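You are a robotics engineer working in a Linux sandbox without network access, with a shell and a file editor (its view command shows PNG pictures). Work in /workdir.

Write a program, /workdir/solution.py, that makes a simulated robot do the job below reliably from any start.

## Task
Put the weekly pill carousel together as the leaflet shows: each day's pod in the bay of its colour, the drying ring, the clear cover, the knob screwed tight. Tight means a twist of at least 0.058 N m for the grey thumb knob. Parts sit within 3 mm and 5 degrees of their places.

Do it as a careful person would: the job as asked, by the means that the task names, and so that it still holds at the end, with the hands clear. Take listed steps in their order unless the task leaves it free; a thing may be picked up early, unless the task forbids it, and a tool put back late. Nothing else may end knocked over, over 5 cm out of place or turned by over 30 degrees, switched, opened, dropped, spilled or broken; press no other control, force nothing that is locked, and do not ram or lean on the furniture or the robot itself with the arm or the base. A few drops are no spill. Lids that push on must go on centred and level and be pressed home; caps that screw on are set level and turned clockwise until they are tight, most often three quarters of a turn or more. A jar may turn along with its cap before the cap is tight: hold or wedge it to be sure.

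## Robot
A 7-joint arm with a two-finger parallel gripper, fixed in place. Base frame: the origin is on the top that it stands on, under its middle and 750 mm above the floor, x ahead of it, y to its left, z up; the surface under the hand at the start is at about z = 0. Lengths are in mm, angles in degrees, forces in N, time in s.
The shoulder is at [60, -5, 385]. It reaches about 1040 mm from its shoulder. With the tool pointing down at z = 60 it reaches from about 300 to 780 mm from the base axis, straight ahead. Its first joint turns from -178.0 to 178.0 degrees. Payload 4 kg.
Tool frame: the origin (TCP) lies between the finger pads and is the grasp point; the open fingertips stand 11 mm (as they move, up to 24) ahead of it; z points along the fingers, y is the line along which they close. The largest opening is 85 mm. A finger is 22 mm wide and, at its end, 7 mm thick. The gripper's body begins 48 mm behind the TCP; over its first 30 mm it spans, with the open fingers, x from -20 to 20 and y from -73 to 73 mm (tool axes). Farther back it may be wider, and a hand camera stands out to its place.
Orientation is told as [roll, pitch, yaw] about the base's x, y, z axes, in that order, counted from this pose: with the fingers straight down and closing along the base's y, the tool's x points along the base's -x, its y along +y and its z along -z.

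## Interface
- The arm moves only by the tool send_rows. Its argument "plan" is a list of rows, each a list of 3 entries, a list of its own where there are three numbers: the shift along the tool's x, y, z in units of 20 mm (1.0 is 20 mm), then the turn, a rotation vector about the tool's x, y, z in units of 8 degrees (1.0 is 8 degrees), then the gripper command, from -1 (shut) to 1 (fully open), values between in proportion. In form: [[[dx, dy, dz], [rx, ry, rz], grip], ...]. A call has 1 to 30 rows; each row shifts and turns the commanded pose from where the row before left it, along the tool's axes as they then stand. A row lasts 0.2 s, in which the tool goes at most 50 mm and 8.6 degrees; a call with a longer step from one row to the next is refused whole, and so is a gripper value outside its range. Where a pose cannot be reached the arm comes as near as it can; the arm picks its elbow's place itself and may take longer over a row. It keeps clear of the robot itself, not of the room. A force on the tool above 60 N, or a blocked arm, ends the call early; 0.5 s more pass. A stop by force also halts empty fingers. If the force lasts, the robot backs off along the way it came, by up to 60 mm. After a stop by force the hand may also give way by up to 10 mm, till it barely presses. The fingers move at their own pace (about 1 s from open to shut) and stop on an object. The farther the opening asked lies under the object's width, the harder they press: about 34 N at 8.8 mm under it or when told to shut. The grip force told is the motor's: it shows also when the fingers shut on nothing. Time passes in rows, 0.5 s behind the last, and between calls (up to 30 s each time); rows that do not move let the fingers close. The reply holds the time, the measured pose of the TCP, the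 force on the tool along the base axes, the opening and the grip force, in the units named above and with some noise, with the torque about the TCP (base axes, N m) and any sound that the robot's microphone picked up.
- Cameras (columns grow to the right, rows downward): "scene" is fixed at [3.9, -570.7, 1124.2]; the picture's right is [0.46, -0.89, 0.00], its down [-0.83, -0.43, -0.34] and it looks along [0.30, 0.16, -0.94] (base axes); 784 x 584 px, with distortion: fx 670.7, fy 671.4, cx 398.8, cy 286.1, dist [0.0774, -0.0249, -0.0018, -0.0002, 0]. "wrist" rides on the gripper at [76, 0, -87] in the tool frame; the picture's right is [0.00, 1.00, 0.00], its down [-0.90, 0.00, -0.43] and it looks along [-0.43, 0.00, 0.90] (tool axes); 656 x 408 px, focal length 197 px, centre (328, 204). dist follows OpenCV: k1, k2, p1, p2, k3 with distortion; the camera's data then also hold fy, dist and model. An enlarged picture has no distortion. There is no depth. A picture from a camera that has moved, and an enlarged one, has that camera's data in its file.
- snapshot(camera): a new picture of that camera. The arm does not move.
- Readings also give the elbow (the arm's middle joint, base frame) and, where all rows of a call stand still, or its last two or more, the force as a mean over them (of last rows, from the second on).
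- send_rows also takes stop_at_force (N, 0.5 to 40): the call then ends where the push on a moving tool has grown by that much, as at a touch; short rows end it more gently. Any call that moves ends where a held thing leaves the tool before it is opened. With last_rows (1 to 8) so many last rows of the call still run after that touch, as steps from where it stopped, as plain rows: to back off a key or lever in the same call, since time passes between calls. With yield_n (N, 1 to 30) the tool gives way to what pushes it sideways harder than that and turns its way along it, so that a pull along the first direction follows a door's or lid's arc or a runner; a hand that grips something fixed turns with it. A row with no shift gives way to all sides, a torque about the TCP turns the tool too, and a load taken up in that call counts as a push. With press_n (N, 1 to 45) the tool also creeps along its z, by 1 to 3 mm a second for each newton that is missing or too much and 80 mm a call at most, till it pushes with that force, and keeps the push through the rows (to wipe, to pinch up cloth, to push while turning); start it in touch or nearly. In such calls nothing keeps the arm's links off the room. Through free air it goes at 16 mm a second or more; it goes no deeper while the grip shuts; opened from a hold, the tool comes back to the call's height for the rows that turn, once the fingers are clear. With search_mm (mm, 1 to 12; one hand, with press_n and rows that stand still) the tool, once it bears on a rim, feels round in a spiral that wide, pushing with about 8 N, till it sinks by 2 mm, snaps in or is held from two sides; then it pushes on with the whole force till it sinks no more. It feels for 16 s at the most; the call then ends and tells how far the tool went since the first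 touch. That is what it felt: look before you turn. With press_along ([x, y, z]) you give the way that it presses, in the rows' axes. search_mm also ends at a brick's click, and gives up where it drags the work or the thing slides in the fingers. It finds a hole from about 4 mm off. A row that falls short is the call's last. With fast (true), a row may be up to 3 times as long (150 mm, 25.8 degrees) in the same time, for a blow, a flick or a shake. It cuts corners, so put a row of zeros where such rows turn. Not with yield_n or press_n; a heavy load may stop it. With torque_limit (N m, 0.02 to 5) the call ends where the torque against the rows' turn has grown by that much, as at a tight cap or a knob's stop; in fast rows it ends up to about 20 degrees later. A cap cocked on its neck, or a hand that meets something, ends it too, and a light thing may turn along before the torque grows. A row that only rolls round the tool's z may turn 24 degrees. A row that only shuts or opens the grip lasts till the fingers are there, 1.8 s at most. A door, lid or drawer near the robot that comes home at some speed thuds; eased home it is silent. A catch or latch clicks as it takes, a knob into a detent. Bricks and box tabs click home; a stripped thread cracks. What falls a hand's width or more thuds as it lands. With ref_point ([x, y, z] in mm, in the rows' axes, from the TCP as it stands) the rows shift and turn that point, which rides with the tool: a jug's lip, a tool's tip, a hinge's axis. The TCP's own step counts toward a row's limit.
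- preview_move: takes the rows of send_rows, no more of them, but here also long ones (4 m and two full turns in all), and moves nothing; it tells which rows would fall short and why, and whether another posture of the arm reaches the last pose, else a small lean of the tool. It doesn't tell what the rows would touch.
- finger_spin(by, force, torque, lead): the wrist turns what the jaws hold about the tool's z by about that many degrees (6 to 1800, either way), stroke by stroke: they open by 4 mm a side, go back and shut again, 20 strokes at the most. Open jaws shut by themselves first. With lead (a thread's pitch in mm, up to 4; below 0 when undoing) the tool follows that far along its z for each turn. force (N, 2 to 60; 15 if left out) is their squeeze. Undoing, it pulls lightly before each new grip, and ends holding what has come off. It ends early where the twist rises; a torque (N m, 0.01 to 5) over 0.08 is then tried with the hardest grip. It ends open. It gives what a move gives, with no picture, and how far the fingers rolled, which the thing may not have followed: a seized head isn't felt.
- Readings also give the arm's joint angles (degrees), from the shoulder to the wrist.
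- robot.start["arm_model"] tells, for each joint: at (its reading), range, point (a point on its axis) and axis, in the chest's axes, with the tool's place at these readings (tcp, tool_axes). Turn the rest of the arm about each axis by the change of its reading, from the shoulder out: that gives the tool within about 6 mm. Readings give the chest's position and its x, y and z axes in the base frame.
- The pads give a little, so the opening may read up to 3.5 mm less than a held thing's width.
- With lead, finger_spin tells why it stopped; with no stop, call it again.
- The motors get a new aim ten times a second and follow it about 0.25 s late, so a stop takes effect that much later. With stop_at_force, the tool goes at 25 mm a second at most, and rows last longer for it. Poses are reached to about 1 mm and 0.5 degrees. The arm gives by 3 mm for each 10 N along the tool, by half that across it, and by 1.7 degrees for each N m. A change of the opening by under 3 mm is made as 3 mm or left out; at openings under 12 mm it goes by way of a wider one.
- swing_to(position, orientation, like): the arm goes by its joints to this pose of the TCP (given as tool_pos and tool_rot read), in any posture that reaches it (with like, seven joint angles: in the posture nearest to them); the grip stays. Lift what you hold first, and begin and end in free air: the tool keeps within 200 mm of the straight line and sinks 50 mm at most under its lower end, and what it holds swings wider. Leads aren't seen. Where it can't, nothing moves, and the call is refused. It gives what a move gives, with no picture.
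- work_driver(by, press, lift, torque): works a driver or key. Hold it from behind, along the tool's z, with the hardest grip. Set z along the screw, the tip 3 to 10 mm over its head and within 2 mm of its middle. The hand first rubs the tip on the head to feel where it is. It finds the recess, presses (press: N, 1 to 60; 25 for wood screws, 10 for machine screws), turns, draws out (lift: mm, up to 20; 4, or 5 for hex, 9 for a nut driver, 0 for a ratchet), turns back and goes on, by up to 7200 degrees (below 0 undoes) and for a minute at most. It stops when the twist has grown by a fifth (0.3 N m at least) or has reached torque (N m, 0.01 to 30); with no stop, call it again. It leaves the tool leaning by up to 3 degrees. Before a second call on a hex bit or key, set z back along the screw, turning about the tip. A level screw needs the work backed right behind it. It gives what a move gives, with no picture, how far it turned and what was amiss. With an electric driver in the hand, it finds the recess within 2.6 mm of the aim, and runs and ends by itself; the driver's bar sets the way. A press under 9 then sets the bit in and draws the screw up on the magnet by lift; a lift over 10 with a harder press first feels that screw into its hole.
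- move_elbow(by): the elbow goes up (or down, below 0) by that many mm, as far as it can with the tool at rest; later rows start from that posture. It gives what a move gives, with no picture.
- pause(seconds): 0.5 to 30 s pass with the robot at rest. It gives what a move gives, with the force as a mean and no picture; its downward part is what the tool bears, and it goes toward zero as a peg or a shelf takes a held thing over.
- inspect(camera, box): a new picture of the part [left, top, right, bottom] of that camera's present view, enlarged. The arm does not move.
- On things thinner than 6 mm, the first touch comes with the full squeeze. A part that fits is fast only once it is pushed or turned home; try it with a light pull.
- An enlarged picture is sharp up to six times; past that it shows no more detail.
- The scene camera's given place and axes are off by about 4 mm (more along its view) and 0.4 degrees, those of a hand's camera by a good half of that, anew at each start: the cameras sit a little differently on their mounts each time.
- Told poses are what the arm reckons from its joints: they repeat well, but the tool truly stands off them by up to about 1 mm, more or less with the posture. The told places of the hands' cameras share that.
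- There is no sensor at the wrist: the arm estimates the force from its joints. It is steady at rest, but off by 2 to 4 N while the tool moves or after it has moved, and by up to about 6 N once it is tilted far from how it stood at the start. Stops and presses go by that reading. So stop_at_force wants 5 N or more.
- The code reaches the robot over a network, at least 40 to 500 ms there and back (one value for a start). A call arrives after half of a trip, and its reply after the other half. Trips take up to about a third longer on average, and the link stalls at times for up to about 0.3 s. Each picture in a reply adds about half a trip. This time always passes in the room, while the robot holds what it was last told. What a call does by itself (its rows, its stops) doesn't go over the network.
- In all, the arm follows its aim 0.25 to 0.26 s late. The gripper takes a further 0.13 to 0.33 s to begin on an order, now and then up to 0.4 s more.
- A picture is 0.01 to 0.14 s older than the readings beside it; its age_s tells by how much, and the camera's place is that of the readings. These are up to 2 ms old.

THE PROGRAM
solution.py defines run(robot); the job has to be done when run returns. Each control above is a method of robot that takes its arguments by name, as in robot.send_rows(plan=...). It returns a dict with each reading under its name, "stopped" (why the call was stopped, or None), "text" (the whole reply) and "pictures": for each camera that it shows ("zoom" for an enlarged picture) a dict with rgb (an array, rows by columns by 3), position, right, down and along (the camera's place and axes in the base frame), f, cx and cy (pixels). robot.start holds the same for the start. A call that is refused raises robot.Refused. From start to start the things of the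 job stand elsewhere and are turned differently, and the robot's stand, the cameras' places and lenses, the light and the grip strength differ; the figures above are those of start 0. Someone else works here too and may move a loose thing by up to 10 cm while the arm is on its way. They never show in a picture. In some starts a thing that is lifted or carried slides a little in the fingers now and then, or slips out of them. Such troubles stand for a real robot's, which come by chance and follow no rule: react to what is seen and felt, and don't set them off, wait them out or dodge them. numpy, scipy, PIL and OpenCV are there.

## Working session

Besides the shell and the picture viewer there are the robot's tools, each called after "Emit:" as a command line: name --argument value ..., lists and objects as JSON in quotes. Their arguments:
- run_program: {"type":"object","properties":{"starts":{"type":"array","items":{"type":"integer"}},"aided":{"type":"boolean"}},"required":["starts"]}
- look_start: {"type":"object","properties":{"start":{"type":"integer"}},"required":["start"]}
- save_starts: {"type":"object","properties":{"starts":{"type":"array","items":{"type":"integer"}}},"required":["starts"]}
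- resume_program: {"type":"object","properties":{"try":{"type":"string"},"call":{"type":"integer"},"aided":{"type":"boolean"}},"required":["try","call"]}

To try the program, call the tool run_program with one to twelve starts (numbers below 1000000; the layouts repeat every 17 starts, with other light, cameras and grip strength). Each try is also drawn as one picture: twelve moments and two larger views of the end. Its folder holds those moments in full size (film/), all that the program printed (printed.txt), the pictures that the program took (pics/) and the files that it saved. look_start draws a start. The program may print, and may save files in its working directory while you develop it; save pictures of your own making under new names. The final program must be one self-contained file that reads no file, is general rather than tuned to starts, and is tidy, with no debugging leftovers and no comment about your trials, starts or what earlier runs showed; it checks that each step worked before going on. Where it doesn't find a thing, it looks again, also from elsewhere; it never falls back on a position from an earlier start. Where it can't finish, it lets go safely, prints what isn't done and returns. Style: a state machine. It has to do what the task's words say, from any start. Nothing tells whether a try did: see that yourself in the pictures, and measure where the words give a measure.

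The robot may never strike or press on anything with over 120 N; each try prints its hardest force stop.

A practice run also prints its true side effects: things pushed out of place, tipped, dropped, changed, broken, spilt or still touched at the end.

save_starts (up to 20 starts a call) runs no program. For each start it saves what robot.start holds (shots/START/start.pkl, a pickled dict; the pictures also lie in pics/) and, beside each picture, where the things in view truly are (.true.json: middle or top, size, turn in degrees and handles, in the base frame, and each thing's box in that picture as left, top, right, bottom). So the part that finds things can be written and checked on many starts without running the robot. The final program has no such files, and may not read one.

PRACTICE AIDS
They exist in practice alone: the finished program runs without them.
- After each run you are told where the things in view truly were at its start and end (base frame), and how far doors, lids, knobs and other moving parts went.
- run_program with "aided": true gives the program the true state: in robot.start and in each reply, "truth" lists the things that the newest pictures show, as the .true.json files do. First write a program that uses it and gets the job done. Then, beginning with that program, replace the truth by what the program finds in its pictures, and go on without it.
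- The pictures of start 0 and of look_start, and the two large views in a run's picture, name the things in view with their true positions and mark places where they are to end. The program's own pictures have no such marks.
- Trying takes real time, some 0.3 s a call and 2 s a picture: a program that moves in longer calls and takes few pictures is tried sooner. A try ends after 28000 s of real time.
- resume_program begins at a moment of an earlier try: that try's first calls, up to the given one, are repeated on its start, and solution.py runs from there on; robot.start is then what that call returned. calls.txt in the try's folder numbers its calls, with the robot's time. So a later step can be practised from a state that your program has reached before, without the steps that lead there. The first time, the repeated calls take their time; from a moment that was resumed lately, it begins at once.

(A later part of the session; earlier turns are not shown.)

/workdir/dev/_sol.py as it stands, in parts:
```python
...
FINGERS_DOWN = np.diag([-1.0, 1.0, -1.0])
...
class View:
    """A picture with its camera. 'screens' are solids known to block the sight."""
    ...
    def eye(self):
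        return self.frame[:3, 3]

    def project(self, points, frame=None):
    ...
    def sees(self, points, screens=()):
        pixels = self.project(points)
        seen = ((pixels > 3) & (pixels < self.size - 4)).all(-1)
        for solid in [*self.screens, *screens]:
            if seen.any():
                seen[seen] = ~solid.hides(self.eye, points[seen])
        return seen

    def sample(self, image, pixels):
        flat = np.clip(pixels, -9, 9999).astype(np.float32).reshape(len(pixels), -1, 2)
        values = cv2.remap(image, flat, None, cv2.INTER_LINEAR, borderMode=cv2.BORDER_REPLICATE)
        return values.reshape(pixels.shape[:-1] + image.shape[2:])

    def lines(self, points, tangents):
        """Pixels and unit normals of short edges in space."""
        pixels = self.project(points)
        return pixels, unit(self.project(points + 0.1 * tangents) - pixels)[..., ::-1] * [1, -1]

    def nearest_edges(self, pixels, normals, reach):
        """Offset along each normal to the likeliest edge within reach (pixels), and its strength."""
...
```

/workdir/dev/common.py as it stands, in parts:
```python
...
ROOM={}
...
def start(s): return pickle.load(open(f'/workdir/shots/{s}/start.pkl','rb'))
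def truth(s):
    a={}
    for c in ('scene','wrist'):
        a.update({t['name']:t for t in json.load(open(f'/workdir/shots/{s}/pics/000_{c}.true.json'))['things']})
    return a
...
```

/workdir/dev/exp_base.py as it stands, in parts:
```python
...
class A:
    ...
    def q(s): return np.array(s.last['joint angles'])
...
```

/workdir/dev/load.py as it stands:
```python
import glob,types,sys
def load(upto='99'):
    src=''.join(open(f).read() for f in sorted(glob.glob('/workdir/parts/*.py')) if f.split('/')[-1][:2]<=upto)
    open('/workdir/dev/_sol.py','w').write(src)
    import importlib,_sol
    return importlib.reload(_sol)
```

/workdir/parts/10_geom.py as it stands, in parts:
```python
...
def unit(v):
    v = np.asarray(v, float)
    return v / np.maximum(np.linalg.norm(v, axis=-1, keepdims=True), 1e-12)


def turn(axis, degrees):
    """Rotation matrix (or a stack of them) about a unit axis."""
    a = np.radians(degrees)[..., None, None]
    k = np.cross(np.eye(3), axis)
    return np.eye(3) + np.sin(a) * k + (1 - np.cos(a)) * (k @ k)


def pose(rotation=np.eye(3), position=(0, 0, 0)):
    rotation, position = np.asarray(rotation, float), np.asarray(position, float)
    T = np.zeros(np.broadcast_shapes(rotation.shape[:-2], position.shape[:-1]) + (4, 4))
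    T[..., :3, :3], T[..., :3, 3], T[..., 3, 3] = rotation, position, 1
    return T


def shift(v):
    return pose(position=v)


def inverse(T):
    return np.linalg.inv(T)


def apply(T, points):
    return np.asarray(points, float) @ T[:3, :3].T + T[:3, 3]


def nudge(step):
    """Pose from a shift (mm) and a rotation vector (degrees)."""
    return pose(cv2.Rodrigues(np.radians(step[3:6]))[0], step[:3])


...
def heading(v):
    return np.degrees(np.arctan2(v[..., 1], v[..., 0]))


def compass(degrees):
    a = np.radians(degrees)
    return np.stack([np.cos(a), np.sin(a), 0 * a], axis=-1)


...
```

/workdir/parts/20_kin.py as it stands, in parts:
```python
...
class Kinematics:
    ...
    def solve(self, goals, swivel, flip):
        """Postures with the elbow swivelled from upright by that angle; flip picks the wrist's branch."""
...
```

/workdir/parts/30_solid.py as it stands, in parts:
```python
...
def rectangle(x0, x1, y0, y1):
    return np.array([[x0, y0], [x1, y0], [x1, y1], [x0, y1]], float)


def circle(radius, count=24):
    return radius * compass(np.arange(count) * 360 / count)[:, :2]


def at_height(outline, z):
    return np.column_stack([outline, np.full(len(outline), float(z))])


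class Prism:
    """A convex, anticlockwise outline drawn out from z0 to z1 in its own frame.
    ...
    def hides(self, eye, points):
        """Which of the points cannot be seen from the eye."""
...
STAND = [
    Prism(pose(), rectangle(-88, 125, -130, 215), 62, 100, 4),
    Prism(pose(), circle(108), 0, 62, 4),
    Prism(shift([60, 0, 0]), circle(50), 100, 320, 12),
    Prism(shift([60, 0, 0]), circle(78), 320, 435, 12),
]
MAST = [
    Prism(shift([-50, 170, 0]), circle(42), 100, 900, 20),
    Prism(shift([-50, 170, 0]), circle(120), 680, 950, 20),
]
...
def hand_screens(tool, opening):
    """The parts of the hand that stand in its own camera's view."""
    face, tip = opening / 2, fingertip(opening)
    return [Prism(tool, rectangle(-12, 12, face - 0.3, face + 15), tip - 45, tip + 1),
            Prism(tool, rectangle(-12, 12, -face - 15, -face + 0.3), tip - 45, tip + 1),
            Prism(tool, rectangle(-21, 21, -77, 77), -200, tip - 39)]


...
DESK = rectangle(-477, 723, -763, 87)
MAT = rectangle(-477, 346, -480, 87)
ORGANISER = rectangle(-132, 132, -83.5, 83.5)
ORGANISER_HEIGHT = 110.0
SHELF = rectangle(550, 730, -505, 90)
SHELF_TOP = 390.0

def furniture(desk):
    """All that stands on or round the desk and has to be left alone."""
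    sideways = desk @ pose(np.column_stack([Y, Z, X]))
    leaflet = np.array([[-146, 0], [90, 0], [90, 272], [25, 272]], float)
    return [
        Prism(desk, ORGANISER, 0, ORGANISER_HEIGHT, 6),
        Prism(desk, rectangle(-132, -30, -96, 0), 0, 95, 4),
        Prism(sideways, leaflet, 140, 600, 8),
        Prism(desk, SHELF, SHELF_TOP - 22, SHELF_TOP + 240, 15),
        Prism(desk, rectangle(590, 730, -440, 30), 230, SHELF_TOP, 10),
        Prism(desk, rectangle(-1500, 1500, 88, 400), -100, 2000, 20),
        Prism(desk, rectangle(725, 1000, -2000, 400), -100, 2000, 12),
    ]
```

View /workdir/v/a.png

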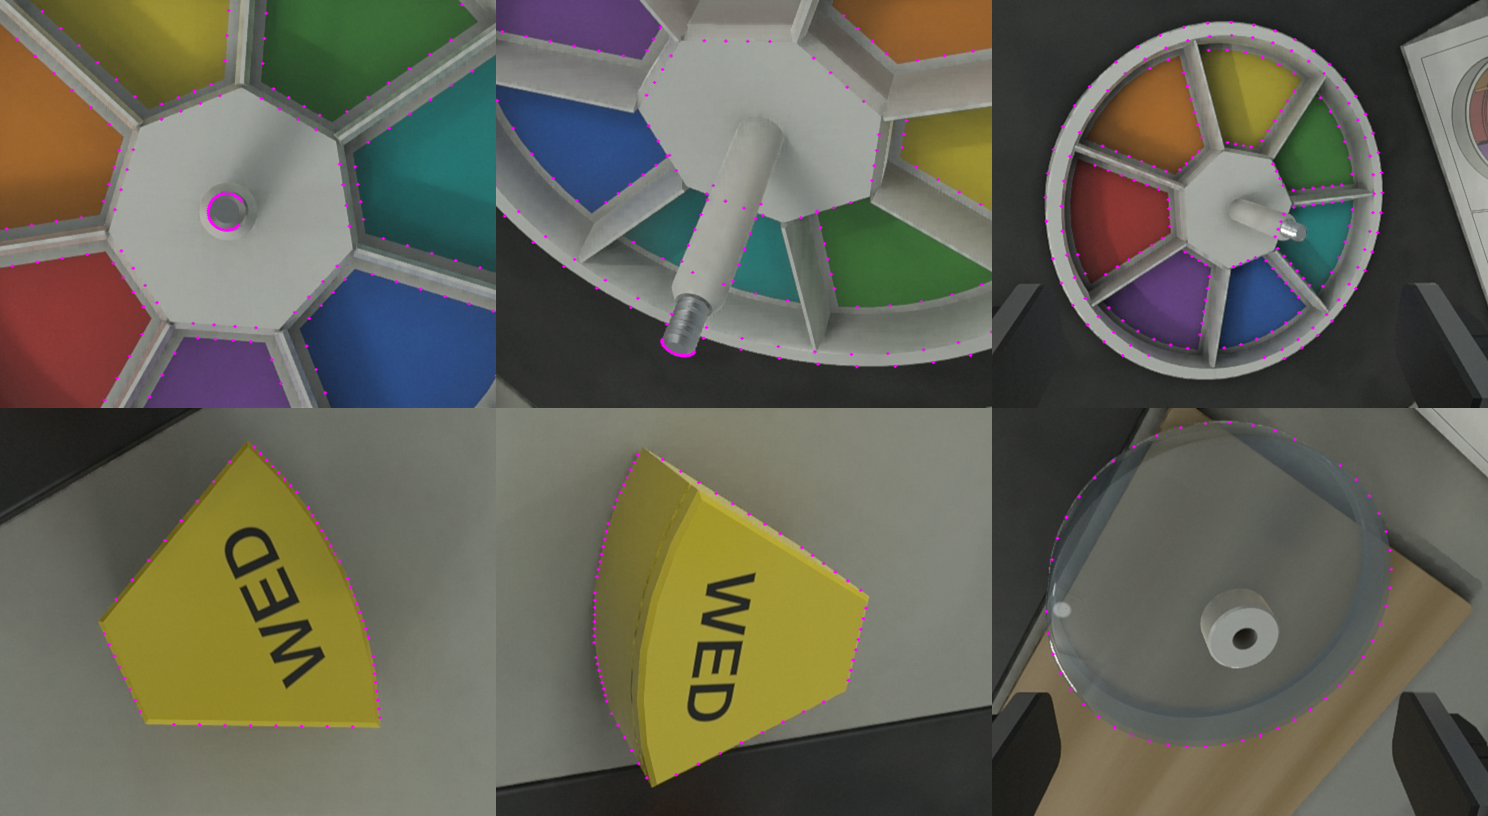

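```bash
cd /workdir; cat > parts/50_shapes.py <<'EOF'
# ----------------------------------------------------------------------------
# The carousel's parts; each frame lies in the middle of the underside, z up
# ----------------------------------------------------------------------------

def dotted(corners, spacing, closed=True):
    """Points along a polygon, clear of its corners, and the direction at each."""
    corners = np.asarray(corners, float)
    points, tangents = [], []
    for a, b in list(zip(corners, np.roll(corners, -1, 0)))[:None if closed else -1]:
        count = max(1, round(np.linalg.norm(b - a) / spacing))
        points.append(a + (np.arange(count)[:, None] + 0.5) / count * (b - a))
        tangents.append(np.tile(unit(b - a), (count, 1)))
    return np.vstack(points), np.vstack(tangents)


def joined(edge_sets):
    return tuple(np.concatenate(column) for column in zip(*edge_sets))


class Body:
    """An upright convex piece with bevelled ends and perhaps a bore."""

    def __init__(self, outline, z0, z1, bevels=(0.0, 0.0), bore=0.0):
        self.outline, self.z0, self.z1, self.bore = outline, z0, z1, bore
        points, self.tangents = dotted(at_height(outline, 0), 3.5)
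        normals = np.cross(self.tangents, Z)
        under, over = bevels
        levels = [(under, z0), (0, z0 + under), (0, z1 - over), (over, z1)]
        self.rings = np.stack([points - inset * normals + z * Z for inset, z in levels])
        self.faces = np.stack([out * normals + up * Z for out, up in ((0, -1), (1, -1), (1, 0), (1, 1), (0, 1))])
        self.sides = (np.roll(outline, -1, 0) - outline)[:, ::-1] * [1, -1]
        self.mouth = dotted(at_height(circle(bore, 32), 0), 9)

    def edges(self, eye):
        """Points and directions of the contour and the bore's mouth as seen from the eye."""
        sight = eye - self.rings
        contour = ((self.faces[:-1] * sight).sum(2) > 0) != ((self.faces[1:] * sight).sum(2) > 0)
        found = [(self.rings[contour], self.tangents[contour.nonzero()[1]])]
        facing = (self.sides * (eye[:2] - self.outline)).sum(1) > 0
        for corner in self.outline[facing != np.roll(facing, 1)]:
            length = (self.z1 - self.z0) * np.linalg.norm(unit(eye - [*corner, self.z1])[:2])
            heights = np.linspace(self.z0, self.z1, int(length / 2.5) + 1)[1:-1, None]
            found.append((np.r_[corner, 0] + heights * Z, np.tile(Z, (len(heights), 1))))
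        end = self.z1 if eye[2] > self.z1 else self.z0
        if self.bore and abs(unit(eye - end * Z)[2]) > 0.25:
            found.append((self.mouth[0] + end * Z, self.mouth[1]))
        return joined(found)

    def solid(self, frame, margin=0.0):
        coarse = self.outline[::max(1, len(self.outline) // 24)]
        return Prism(frame, coarse, self.z0, self.z1, margin)


@dataclass(eq=False)
class Shape:
    """A kind of part.

    grips: (direction of closing, centre x, centre y, width); the first suits assembly.
    floors: how low the fingers may reach, above the underside, when it is put in its place.
    """

    bodies: list
    grips: list
    floors: tuple
    round: bool = True

    def __post_init__(self):
        self.handle = self.bodies[-1]
        self.height = self.handle.z1
        self.middle = (self.handle.z0 + self.height) / 2 * Z
        self.radius = np.linalg.norm(self.handle.outline, axis=1).max()
        self.corners = np.vstack([at_height(body.outline[::max(1, len(body.outline) // 12)], z)
                                  for body in self.bodies for z in (body.z0, body.z1)])

    def edges(self, eye):
        return joined(body.edges(eye) for body in self.bodies)

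    def solids(self, frame, margin=0.0):
        return [body.solid(frame, margin) for body in self.bodies]


POD_OUTLINE = np.array([[-23, -10.6], [16.7, -29.7], [21.5, -15.2], [23, 0], [21.5, 15.2], [16.7, 29.7], [-23, 10.6]])
POD_GRIPS = [(0, 0, 0, 46.0), (90, 16.7, 0, 59.4)] + [
    (way * angle, x, way * y, width) for way in (1, -1)
    for angle, x, y, width in ((64.3, 5.1, 5.6, 53.5), (45.4, -3.1, 9.6, 56.6), (34, -3.1, 9.6, 55.5), (9, 0, 0, 47.5))]

POD = Shape([Body(POD_OUTLINE, 0, 34, (1.5, 1.0))], POD_GRIPS, (20, 16), round=False)
RING = Shape([Body(circle(16.05, 48), 0, 23, (1.0, 1.0), 6.1)], [(0, 0, 0, 32.0)], (9,))
HUB = Body(circle(16.05, 48), 29, 45, (0.0, 1.0), 5.6)
COVER = Shape([Body(circle(80, 96), 0, 29, (0.0, 1.0)), HUB], [(0, 0, 0, 32.0)], (31.5,))
KNOB = Shape([Body(circle(15.03, 48), 0, 18, (0.0, 1.2))], [(0, 0, 0, 30.0)], (4,))


class Base:
    """The carousel's base; its x axis runs through the middle of Monday's bay."""

    RADIUS, RIM_INSIDE, RIM_TOP = 80.0, 74.9, 26.0
    FLOOR, HUB_TOP, POST_TOP, STUD_TOP = 14.0, 25.0, 70.0, 80.0
    BAY_RADIUS, BAY_STEP = 50.0, -360 / 7
    middle, radius = 20 * Z, RADIUS

    def __init__(self):
        self.wall = Body(circle(self.RADIUS + 0.05, 72), 0, self.RIM_TOP)
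        self.post = Body(circle(5, 24), self.HUB_TOP, self.POST_TOP)
        self.stud = Body(circle(3, 24), self.POST_TOP, self.STUD_TOP)
        self.lip = dotted(at_height(circle(self.RIM_INSIDE, 72), self.RIM_TOP), 9)
        arc = 70.9 * compass(np.linspace(-22.2, 22.2, 7))[:, :2]
        self.patch = at_height(np.vstack([[29.2, -9.3], arc, [29.2, 9.3]]), self.FLOOR + 0.15)
        self.patch_edges = dotted(self.patch, 6)
        self.empty_bays = set(range(7))

    def bay(self, day):
        return pose(turn(Z, day * self.BAY_STEP))

    def edges(self, eye):
        """The wall's contour, the rim's lip and the borders of the empty bays' colour patches."""
        found = [self.wall.edges(eye), self.lip]
        points, tangents = self.patch_edges
        for day in self.empty_bays:
            R = self.bay(day)[:3, :3]
            sight = eye @ R - points
            x, y, _ = (points + sight * (self.RIM_TOP - self.FLOOR) / sight[:, 2:]).T
            shown = (x > 26) & (np.hypot(x, y) < 73) & (x * np.sin(np.pi / 7) - abs(y) * np.cos(np.pi / 7) > 2.5)
            found.append((points[shown] @ R.T, tangents[shown] @ R.T))
        return joined(found)

    def solids(self, frame, margin=0.0):
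        return [body.solid(frame, margin) for body in (self.wall, self.post, self.stud)]


# ----------------------------------------------------------------------------
# Fitting shapes to pictures
# ----------------------------------------------------------------------------

EDGE_STRENGTH = 0.035


@dataclass
class Match:
    """Edges of a shape paired with edges in one picture."""

    view: View
    points: np.ndarray
    normals: np.ndarray
    targets: np.ndarray
    strength: np.ndarray
    scale: float

    @classmethod
    def find(cls, shape, frame, view, reach):
        points, tangents = shape.edges(apply(inverse(frame), view.eye))
        seen = view.sees(apply(frame, points))
        if seen.sum() < 6:
            return None
        pixels, normals = view.lines(apply(frame, points[seen]), tangents[seen] @ frame[:3, :3].T)
        scale = np.median(view.scale(apply(frame, points[seen])))
        offsets, strength = view.nearest_edges(pixels, normals, np.clip(reach * scale, 2, 60))
        return cls(view, points[seen], normals, pixels + offsets[:, None] * normals, strength, scale)

    def misses(self, frame, camera=None):
        """How far, in mm, each edge lies from its partner."""
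        pixels = self.view.project(apply(frame, self.points), camera)
        return ((self.targets - pixels) * self.normals).sum(1) / self.scale

    def trust(self):
        return np.clip(self.strength / EDGE_STRENGTH - 0.7, 0, 1)


def robust_step(misses, trust, tolerance, restraint, size):
    """One linearised step that makes misses(step) small, outliers aside, and restraint(step) too."""
    steps = np.vstack([np.zeros(size), 0.01 * np.eye(size)])
    values = np.array([np.r_[misses(s), restraint(s)] for s in steps])
    now, J = values[0], (values[1:] - values[0]).T / 0.01
    step, weights, n = np.zeros(size), np.ones(len(now)), len(trust)
    for width in (2 * tolerance, tolerance, tolerance):
        weights[:n] = trust / (1 + ((now + J @ step)[:n] / width) ** 2) ** 2 / (2 * tolerance) ** 2
        step = -np.linalg.solve(J.T @ (J * weights[:, None]) + 1e-4 * np.eye(size), J.T @ (now * weights))
    return step


def fit(shape, guess, views, slack=(20, 20, 20, 20, 20, 20), reaches=(4, 3, 2, 1.2, 0.8, 0.8), restraint=None):
    """Pose of the shape near the guess, and the share of its edges that the pictures bear out.

    slack: how far it may well be from the guess along and about its own axes.
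    restraint: further terms, a function of the pose, that should be about 1 or less.
    """
    to_middle, from_middle = shift(shape.middle), shift(-shape.middle)
    anchor, frame = inverse(guess @ to_middle), guess

    def moved(step):
        return frame @ to_middle @ nudge(step) @ from_middle

    def held_back(step):
        off = anchor @ moved(step) @ to_middle
        terms = np.r_[off[:3, 3], np.degrees(cv2.Rodrigues(off[:3, :3])[0].ravel())] / slack
        return terms if restraint is None else np.r_[terms, restraint(moved(step))]

    for reach in reaches:
        matches = [m for m in (Match.find(shape, frame, view, reach) for view in views) if m]
        if not matches:
            return guess, 0.0
        frame = moved(robust_step(lambda step: np.concatenate([m.misses(moved(step)) for m in matches]),
                                  np.concatenate([m.trust() for m in matches]), reach / 2.5, held_back, 6))
    return frame, support(shape, frame, views)


def support(shape, frame, views):
    """Share of the shape's visible edges that lie on edges in the pictures."""
    matches = [m for m in (Match.find(shape, frame, view, 1.0) for view in views) if m]
    hits = [(np.abs(m.misses(frame)) < max(0.45, 0.8 / m.scale)) & (m.strength > EDGE_STRENGTH) for m in matches]
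    return float(np.concatenate(hits).sum() / max(sum(map(len, hits)), 25)) if hits else 0.0


def calibrate(base, frame, views):
    """Pose of the base and the wrist camera's offset on its mount, from views of the base all round."""
    offset = np.zeros(6)
    for reach in (6, 5, 4, 3, 2, 1.5, 1.2, 1.2):
        for view in views:
            view.frame = view.told @ nudge(offset)
        matches = [m for m in (Match.find(base, frame, view, reach) for view in views) if m]

        def misses(step):
            return np.concatenate([m.misses(frame @ nudge(step[6:]), m.view.told @ nudge(offset + step[:6]))
                                   for m in matches])

        def held_back(step):
            T = frame @ nudge(step[6:])
            return np.r_[(offset + step[:6]) / [3, 3, 3, 0.25, 0.25, 0.25], T[2, 3] / 0.3, T[:2, 2] / 0.001]

        step = robust_step(misses, np.concatenate([m.trust() for m in matches]), reach / 2.5, held_back, 12)
        offset, frame = offset + step[:6], frame @ nudge(step[6:])
    for view in views:
        view.frame = view.told @ nudge(offset)
    return frame, nudge(offset)


def edge_maps(image, count=12):
    """For each of 'count' directions, how surely an edge runs across it at each pixel (0 to 1)."""
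    image = image.reshape(*image.shape[:2], -1)
    gx, gy = (cv2.Sobel(image, cv2.CV_32F, *d, scale=0.125).reshape(image.shape) for d in ((1, 0), (0, 1)))
    xx, yy, xy = (gx * gx).sum(2), (gy * gy).sum(2), (gx * gy).sum(2)
    power = xx + yy + 1e-9
    sureness = power / (power + (1.3 * EDGE_STRENGTH) ** 2)
    return np.stack([sureness * ((c * c * xx + 2 * c * s * xy + s * s * yy) / power) ** 4
                     for c, s, _ in compass(np.arange(count) * 180 / count).astype(np.float32)])


def likely_poses(body, view, image, centre, rotations, leeway, count):
    """The best few poses of a body, its middle within leeway (mm) of the centre, by trying them all."""
    shrink = min(1.0, 0.9 / view.scale(centre))
    small = cv2.resize(image, None, fx=shrink, fy=shrink, interpolation=cv2.INTER_AREA)
    span = int(leeway * shrink * view.scale(centre)) + 1
    maps = np.pad(edge_maps(cv2.GaussianBlur(small, (0, 0), 0.7)), ((0, 0), (span, span), (span, span)))
    windows = np.lib.stride_tricks.sliding_window_view(maps, (2 * span + 1,) * 2, axis=(1, 2))
    ranked = []
    for R in rotations:
        frame = pose(R, centre - R[:, 2] * (body.z0 + body.z1) / 2)
        points, tangents = body.edges((view.eye - frame[:3, 3]) @ R)
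        pixels, normals = view.lines(apply(frame, points), tangents @ R.T)
        u, v = np.clip(np.rint((pixels + 0.5) * shrink - 0.5), 0, np.array(small.shape[1::-1]) - 1).astype(int).T
        score = windows[np.rint(heading(normals) * len(maps) / 180).astype(int) % len(maps), v, u].mean(0)
        row, column = np.unravel_index(score.argmax(), score.shape)
        across = np.array([column - span, row - span, 0]) / shrink / view.scale(centre)
        ranked.append((score.max(), shift(view.frame[:3, :3] @ across) @ frame))
    return sorted(ranked, key=lambda entry: -entry[0])[:count]


EOF
cat parts/10_geom.py parts/20_kin.py parts/30_solid.py dev/exp_base.py - > solution.py <<'EOF'
def run(robot):
    a=A(robot);out=[dict(T=a.T,q=a.q,full=robot.start['pictures']['wrist'],scene=robot.start['pictures']['scene'])]
    way=np.sign(a.q[6])
    for i in range(3):
        a.last=robot.send_rows(plan=[[[0,0,0],[0,0,way*90/6/8],1]]*6)
        out.append(dict(T=a.T,q=a.q,full=robot.snapshot(camera='wrist')['pictures']['wrist']))
    pickle.dump(out,open('out.pkl','wb'))
EOF
```

```text
(no output)
```

Emit:
save_starts --starts '[17,18,19,20,21,22,23,24,25,26,27,28,29,30,31,32,33]'

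```text
shots/17: start.pkl, pics/000_scene.true.json, pics/000_wrist.true.json
shots/18: start.pkl, pics/000_scene.true.json, pics/000_wrist.true.json
shots/19: start.pkl, pics/000_scene.true.json, pics/000_wrist.true.json
shots/20: start.pkl, pics/000_scene.true.json, pics/000_wrist.true.json
shots/21: start.pkl, pics/000_scene.true.json, pics/000_wrist.true.json
shots/22: start.pkl, pics/000_scene.true.json, pics/000_wrist.true.json
shots/23: start.pkl, pics/000_scene.true.json, pics/000_wrist.true.json
shots/24: start.pkl, pics/000_scene.true.json, pics/000_wrist.true.json
shots/25: start.pkl, pics/000_scene.true.json, pics/000_wrist.true.json
shots/26: start.pkl, pics/000_scene.true.json, pics/000_wrist.true.json
shots/27: start.pkl, pics/000_scene.true.json, pics/000_wrist.true.json
shots/28: start.pkl, pics/000_scene.true.json, pics/000_wrist.true.json
shots/29: start.pkl, pics/000_scene.true.json, pics/000_wrist.true.json
shots/30: start.pkl, pics/000_scene.true.json, pics/000_wrist.true.json
shots/31: start.pkl, pics/000_scene.true.json, pics/000_wrist.true.json
shots/32: start.pkl, pics/000_scene.true.json, pics/000_wrist.true.json
shots/33: start.pkl, pics/000_scene.true.json, pics/000_wrist.true.json
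```

```bash
cd /workdir; cat > parts/60_find.py <<'EOF'
# ----------------------------------------------------------------------------
# Finding the desk, the base and the parts
# ----------------------------------------------------------------------------

def plane_grid(x0, x1, y0, y1, step, z=0.0):
    x, y = np.meshgrid(np.arange(x0, x1, step), np.arange(y0, y1, step))
    return np.stack([x, y, np.full(x.shape, z)], -1).astype(float)


def within(outline, points, border=0.0):
    """Which points lie in a rectangle, grown by the border."""
    return ((points[..., :2] > outline[0] - border) & (points[..., :2] < outline[2] + border)).all(-1)


class Desk:
    """The edges by which the workplace is recognised."""

    middle = np.r_[DESK.mean(0), 0]

    def __init__(self):
        self.lines = joined([dotted(at_height(DESK, 0)[[3, 0, 1, 2]], 20, closed=False),
                             dotted(at_height(MAT, 0), 15),
                             dotted(at_height(ORGANISER, 0)[:2], 10, closed=False),
                             dotted(at_height(ORGANISER, ORGANISER_HEIGHT)[[2, 3, 0]], 10, closed=False)])
        self.screens = [Prism(pose(), ORGANISER, 0, ORGANISER_HEIGHT, -3), leaflet(pose()), shelf(pose())]

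    def edges(self, eye):
        points, tangents = self.lines
        shown = ~np.any([solid.hides(eye, points) for solid in self.screens], axis=0)
        return points[shown], tangents[shown]


def find_desk(views):
    """Pose of the desk and how well it fits: first by the dark mat, then by its edges."""
    cell = 15.0
    ground = plane_grid(-1500, 1800, -1700, 1700, cell)
    darkness, looks = np.zeros(ground.shape[:2]), np.zeros(ground.shape[:2])
    for view in views:
        seen = view.sees(ground) & (unit(view.eye - ground)[..., 2] > 0.35)
        light = view.sample(cv2.blur(view.rgb.max(2), (3, 3)), view.project(ground)) + 1.0
        darkness += seen * np.tanh(5 * np.log(0.5 * np.percentile(view.rgb.max(2), 85) / light))
        looks += seen
    darkness = (darkness / np.maximum(looks, 1)).astype(np.float32)
    patch = plane_grid(-840, 841, -840, 841, cell)
    guesses = []
    for yaw in np.arange(0.0, 360.0, 3.0):
        local = patch @ turn(Z, yaw) + Desk.middle
        hidden = within(rectangle(-150, 600, -120, 90), local)
        expected = np.where(within(MAT, local) & ~hidden, 1.0, -0.7 * within(DESK, local, 100))
        score = cv2.matchTemplate(darkness, expected.astype(np.float32), cv2.TM_CCORR)
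        spot = np.unravel_index(score.argmax(), score.shape)
        guesses.append((score[spot], pose(turn(Z, yaw), ground[spot] - patch[0, 0]) @ shift(-Desk.middle)))
    scores = np.array([score for score, _ in guesses])
    peaks = [i for i in np.argsort(-scores) if scores[i] == np.roll(scores, 3 - i)[:7].max()]
    model, level = Desk(), (200, 200, 0.01, 0.001, 0.001, 20)
    fits = [fit(model, guesses[i][1] @ shift(offset), views, level, (60, 50, 40, 30, 20, 14, 10, 8))[0]
            for i in peaks[:3] for offset in (0 * X, 70 * X, -70 * X, 50 * Y, -50 * Y)]
    return max(((frame, support(model, frame, views, 7.0)) for frame in fits), key=lambda entry: entry[1])


EOF
python3 - <<'EOF'
s=open('parts/30_solid.py').read()
s=s[:s.index('def furniture(desk):')]+'''def leaflet(desk):
    side_view = np.array([[-146, 0], [90, 0], [90, 272], [25, 272]], float)
    return Prism(desk @ pose(np.column_stack([Y, Z, X])), side_view, 135, 600, 8)


def shelf(desk):
    return Prism(desk, SHELF, SHELF_TOP - 22, SHELF_TOP + 240, 15)


def furniture(desk):
    """All that stands on or round the desk and has to be left alone."""
    organiser = Prism(desk, ORGANISER, 0, ORGANISER_HEIGHT, 6)
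    drawer_handles = Prism(desk, rectangle(-132, -30, -96, 0), 0, 95, 4)
    brackets = Prism(desk, rectangle(590, 730, -440, 30), 230, SHELF_TOP, 10)
    back_wall = Prism(desk, rectangle(-1500, 1500, 88, 400), -100, 2000, 20)
    side_wall = Prism(desk, rectangle(725, 1000, -2000, 400), -100, 2000, 12)
    return [organiser, drawer_handles, leaflet(desk), shelf(desk), brackets, back_wall, side_wall]


'''
open('parts/30_solid.py','w').write(s)
s=open('parts/50_shapes.py').read()
s=s.replace('''def support(shape, frame, views):
    """Share of the shape's visible edges that lie on edges in the pictures."""
    matches = [m for m in (Match.find(shape, frame, view, 1.0) for view in views) if m]
    hits = [(np.abs(m.misses(frame)) < max(0.45, 0.8 / m.scale))''','''def support(shape, frame, views, tolerance=0.45):
    """Share of the shape's visible edges that lie on edges in the pictures."""
    matches = [m for m in (Match.find(shape, frame, view, 2 * tolerance) for view in views) if m]
    hits = [(abs(m.misses(frame)) < max(tolerance, 0.8 / m.scale))''')
open('parts/50_shapes.py','w').write(s)
EOF
cd dev; cat > t4.py <<'EOF'
from common import *
from load import load
globals().update(vars(load('60')))
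import time
for s in range(34):
    d=start(s);t=time.time()
    if s>=17:
        a,b=truth(s),truth(s-17);same=all(a[k]['centre']==b[k]['centre'] for k in a if k in b)
    else: same=''
    T=pose(Rot.from_euler('xyz',d['tool_rot'],degrees=True).as_matrix()@FINGERS_DOWN,d['tool_pos'])
    V=[View(d['pictures']['scene'],screens=STAND+MAST+hand_screens(T,85)),View(d['pictures']['wrist'],screens=STAND+MAST+hand_screens(T,85))]
    F,q=find_desk(V);r=ROOM[s%17]
    print(s,same,F[:2,3]-r[:2],round((heading(F[:3,0])-r[2]+180)%360-180,2),round(q,2),round(time.time()-t,1),d['pictures']['scene']['position'],d['tool_pos'])
EOF
python3 t4.py
```

```text
0  [  1.63 -33.14] -0.4 0.78 1.1 [   3.9 -570.7 1124.2] [510.1, -188.0, 344.2]
1  [6.8  3.95] -1.18 0.76 1.0 [ 400.  -499.2  717.2] [388.3, 334.9, 292.1]
2  [-3.72  7.14] -0.21 0.82 1.0 [ 420.9 -570.  1042.7] [303.0, -412.2, 264.9]
3  [ 1.55 -2.5 ] 0.43 0.96 1.1 [ 375.8 -343.4 1103.3] [503.3, 203.6, 266.5]
4  [409.88  -5.45] -0.31 0.62 1.0 [-365.2  -97.1 1154.4] [470.2, 259.6, 366.3]
5  [349.6   -9.91] -2.18 0.64 0.9 [-211.9 -176.2 1147.3] [538.0, 75.5, 261.0]
6  [ 0.23 -3.46] -0.38 0.86 1.1 [ -64.1 -738.5 1399.1] [187.9, -420.1, 330.3]
7  [9.85 2.24] -0.18 0.7 1.0 [ 489.9 -660.2 1099.2] [358.5, -397.6, 312.2]
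8  [14.35 -9.14] -0.21 0.95 1.1 [ 926.3 -181.   998.8] [414.6, 188.0, 328.2]
9  [ 473.53 -125.03] -87.57 0.6 0.9 [ 573.1  -40.3 1143. ] [357.7, 330.1, 270.7]
10  [-3.43  0.4 ] -0.02 0.9 0.9 [ 623.8   28.6 1169.5] [538.7, 74.0, 307.8]
11  [-0.55  0.43] 0.14 0.89 0.9 [  51.9  140.5 1100. ] [539.1, 65.6, 279.4]
12  [-122.74    4.96] -0.32 0.78 0.8 [-186.7   32.1  803. ] [581.0, -48.4, 308.7]
13  [-1523.59  -528.03] 179.84 0.58 0.8 [-245.1  177.2  687.9] [275.3, -405.1, 296.5]
14  [4.28 0.58] 0.22 0.95 1.0 [ 810.5  -39.8 1050.8] [380.4, 388.5, 342.6]
15  [1.92 0.08] -0.09 0.87 1.0 [ -54.3 -156.   925.5] [519.8, 33.4, 361.7]
16  [ 6.3  -4.01] 0.37 0.79 1.2 [-106.2   15.7  933.7] [426.1, -337.2, 351.1]
17 True [-1.32 -1.32] 0.11 0.78 1.0 [-438.   451.  1503.6] [491.3, -232.8, 366.0]
18 True [5.02 0.47] 0.27 0.85 1.0 [ -26.  -152.1  909.9] [519.9, 14.1, 333.2]
19 False [ 7.52 -8.12] 0.11 0.9 1.0 [ 528.3 -619.9 1034.3] [285.9, -462.0, 285.2]
20 True [-2.03 -3.03] -0.22 0.92 1.1 [ 465.7 -401.6 1115.2] [408.6, 98.8, 274.9]
21 True [11.17  1.6 ] 0.43 0.87 1.1 [ 745.9  -22.  1174.2] [383.9, 281.0, 341.5]
22 True [ 4.79 -5.44] -0.53 0.93 1.0 [ -69.9 -368.  1144.9] [183.1, 384.2, 297.9]
23 True [-11.13  -3.16] 0.22 0.77 1.1 [-168.6 -829.1  919.1] [298.9, -454.6, 260.1]
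24 False [-3.99 -1.33] -0.1 0.91 1.0 [ 348.9 -518.5 1125.5] [524.5, -144.4, 312.4]
25 True [2.08 3.25] -0.84 0.67 1.0 [-1182.4  -942.6  1265.1] [523.2, 146.5, 308.2]
26 True [3.21 0.41] 0.12 0.92 1.1 [ 536.4    1.7 1155.1] [211.4, 407.7, 322.2]
27 True [20.42 -8.39] -0.29 0.74 1.1 [ 930.2 -212.   994.1] [409.0, 240.6, 285.5]
28 True [111.24 248.85] 65.78 0.52 1.3 [-71.8 575.3 908.2] [501.4, -209.6, 365.9]
29 True [-1.47 -4.48] 0.06 0.94 1.1 [ 491.   -22.3 1117. ] [193.6, 493.8, 274.4]
30 True [-27.24   9.53] 0.76 0.76 1.1 [-1109.8   709.4  1486.3] [157.2, -390.1, 307.9]
31 True [-13.58  -1.17] -0.68 0.81 0.9 [-255.8 -481.6  974.7] [190.4, 418.2, 317.7]
32 True [100.66  -1.16] -0.11 0.79 1.0 [ 725.6   25.4 1120.7] [360.3, 321.1, 315.1]
33 True [2.37 1.13] 0.06 0.93 1.0 [-200.7  108.2  803.5] [508.3, -191.6, 356.9]
```

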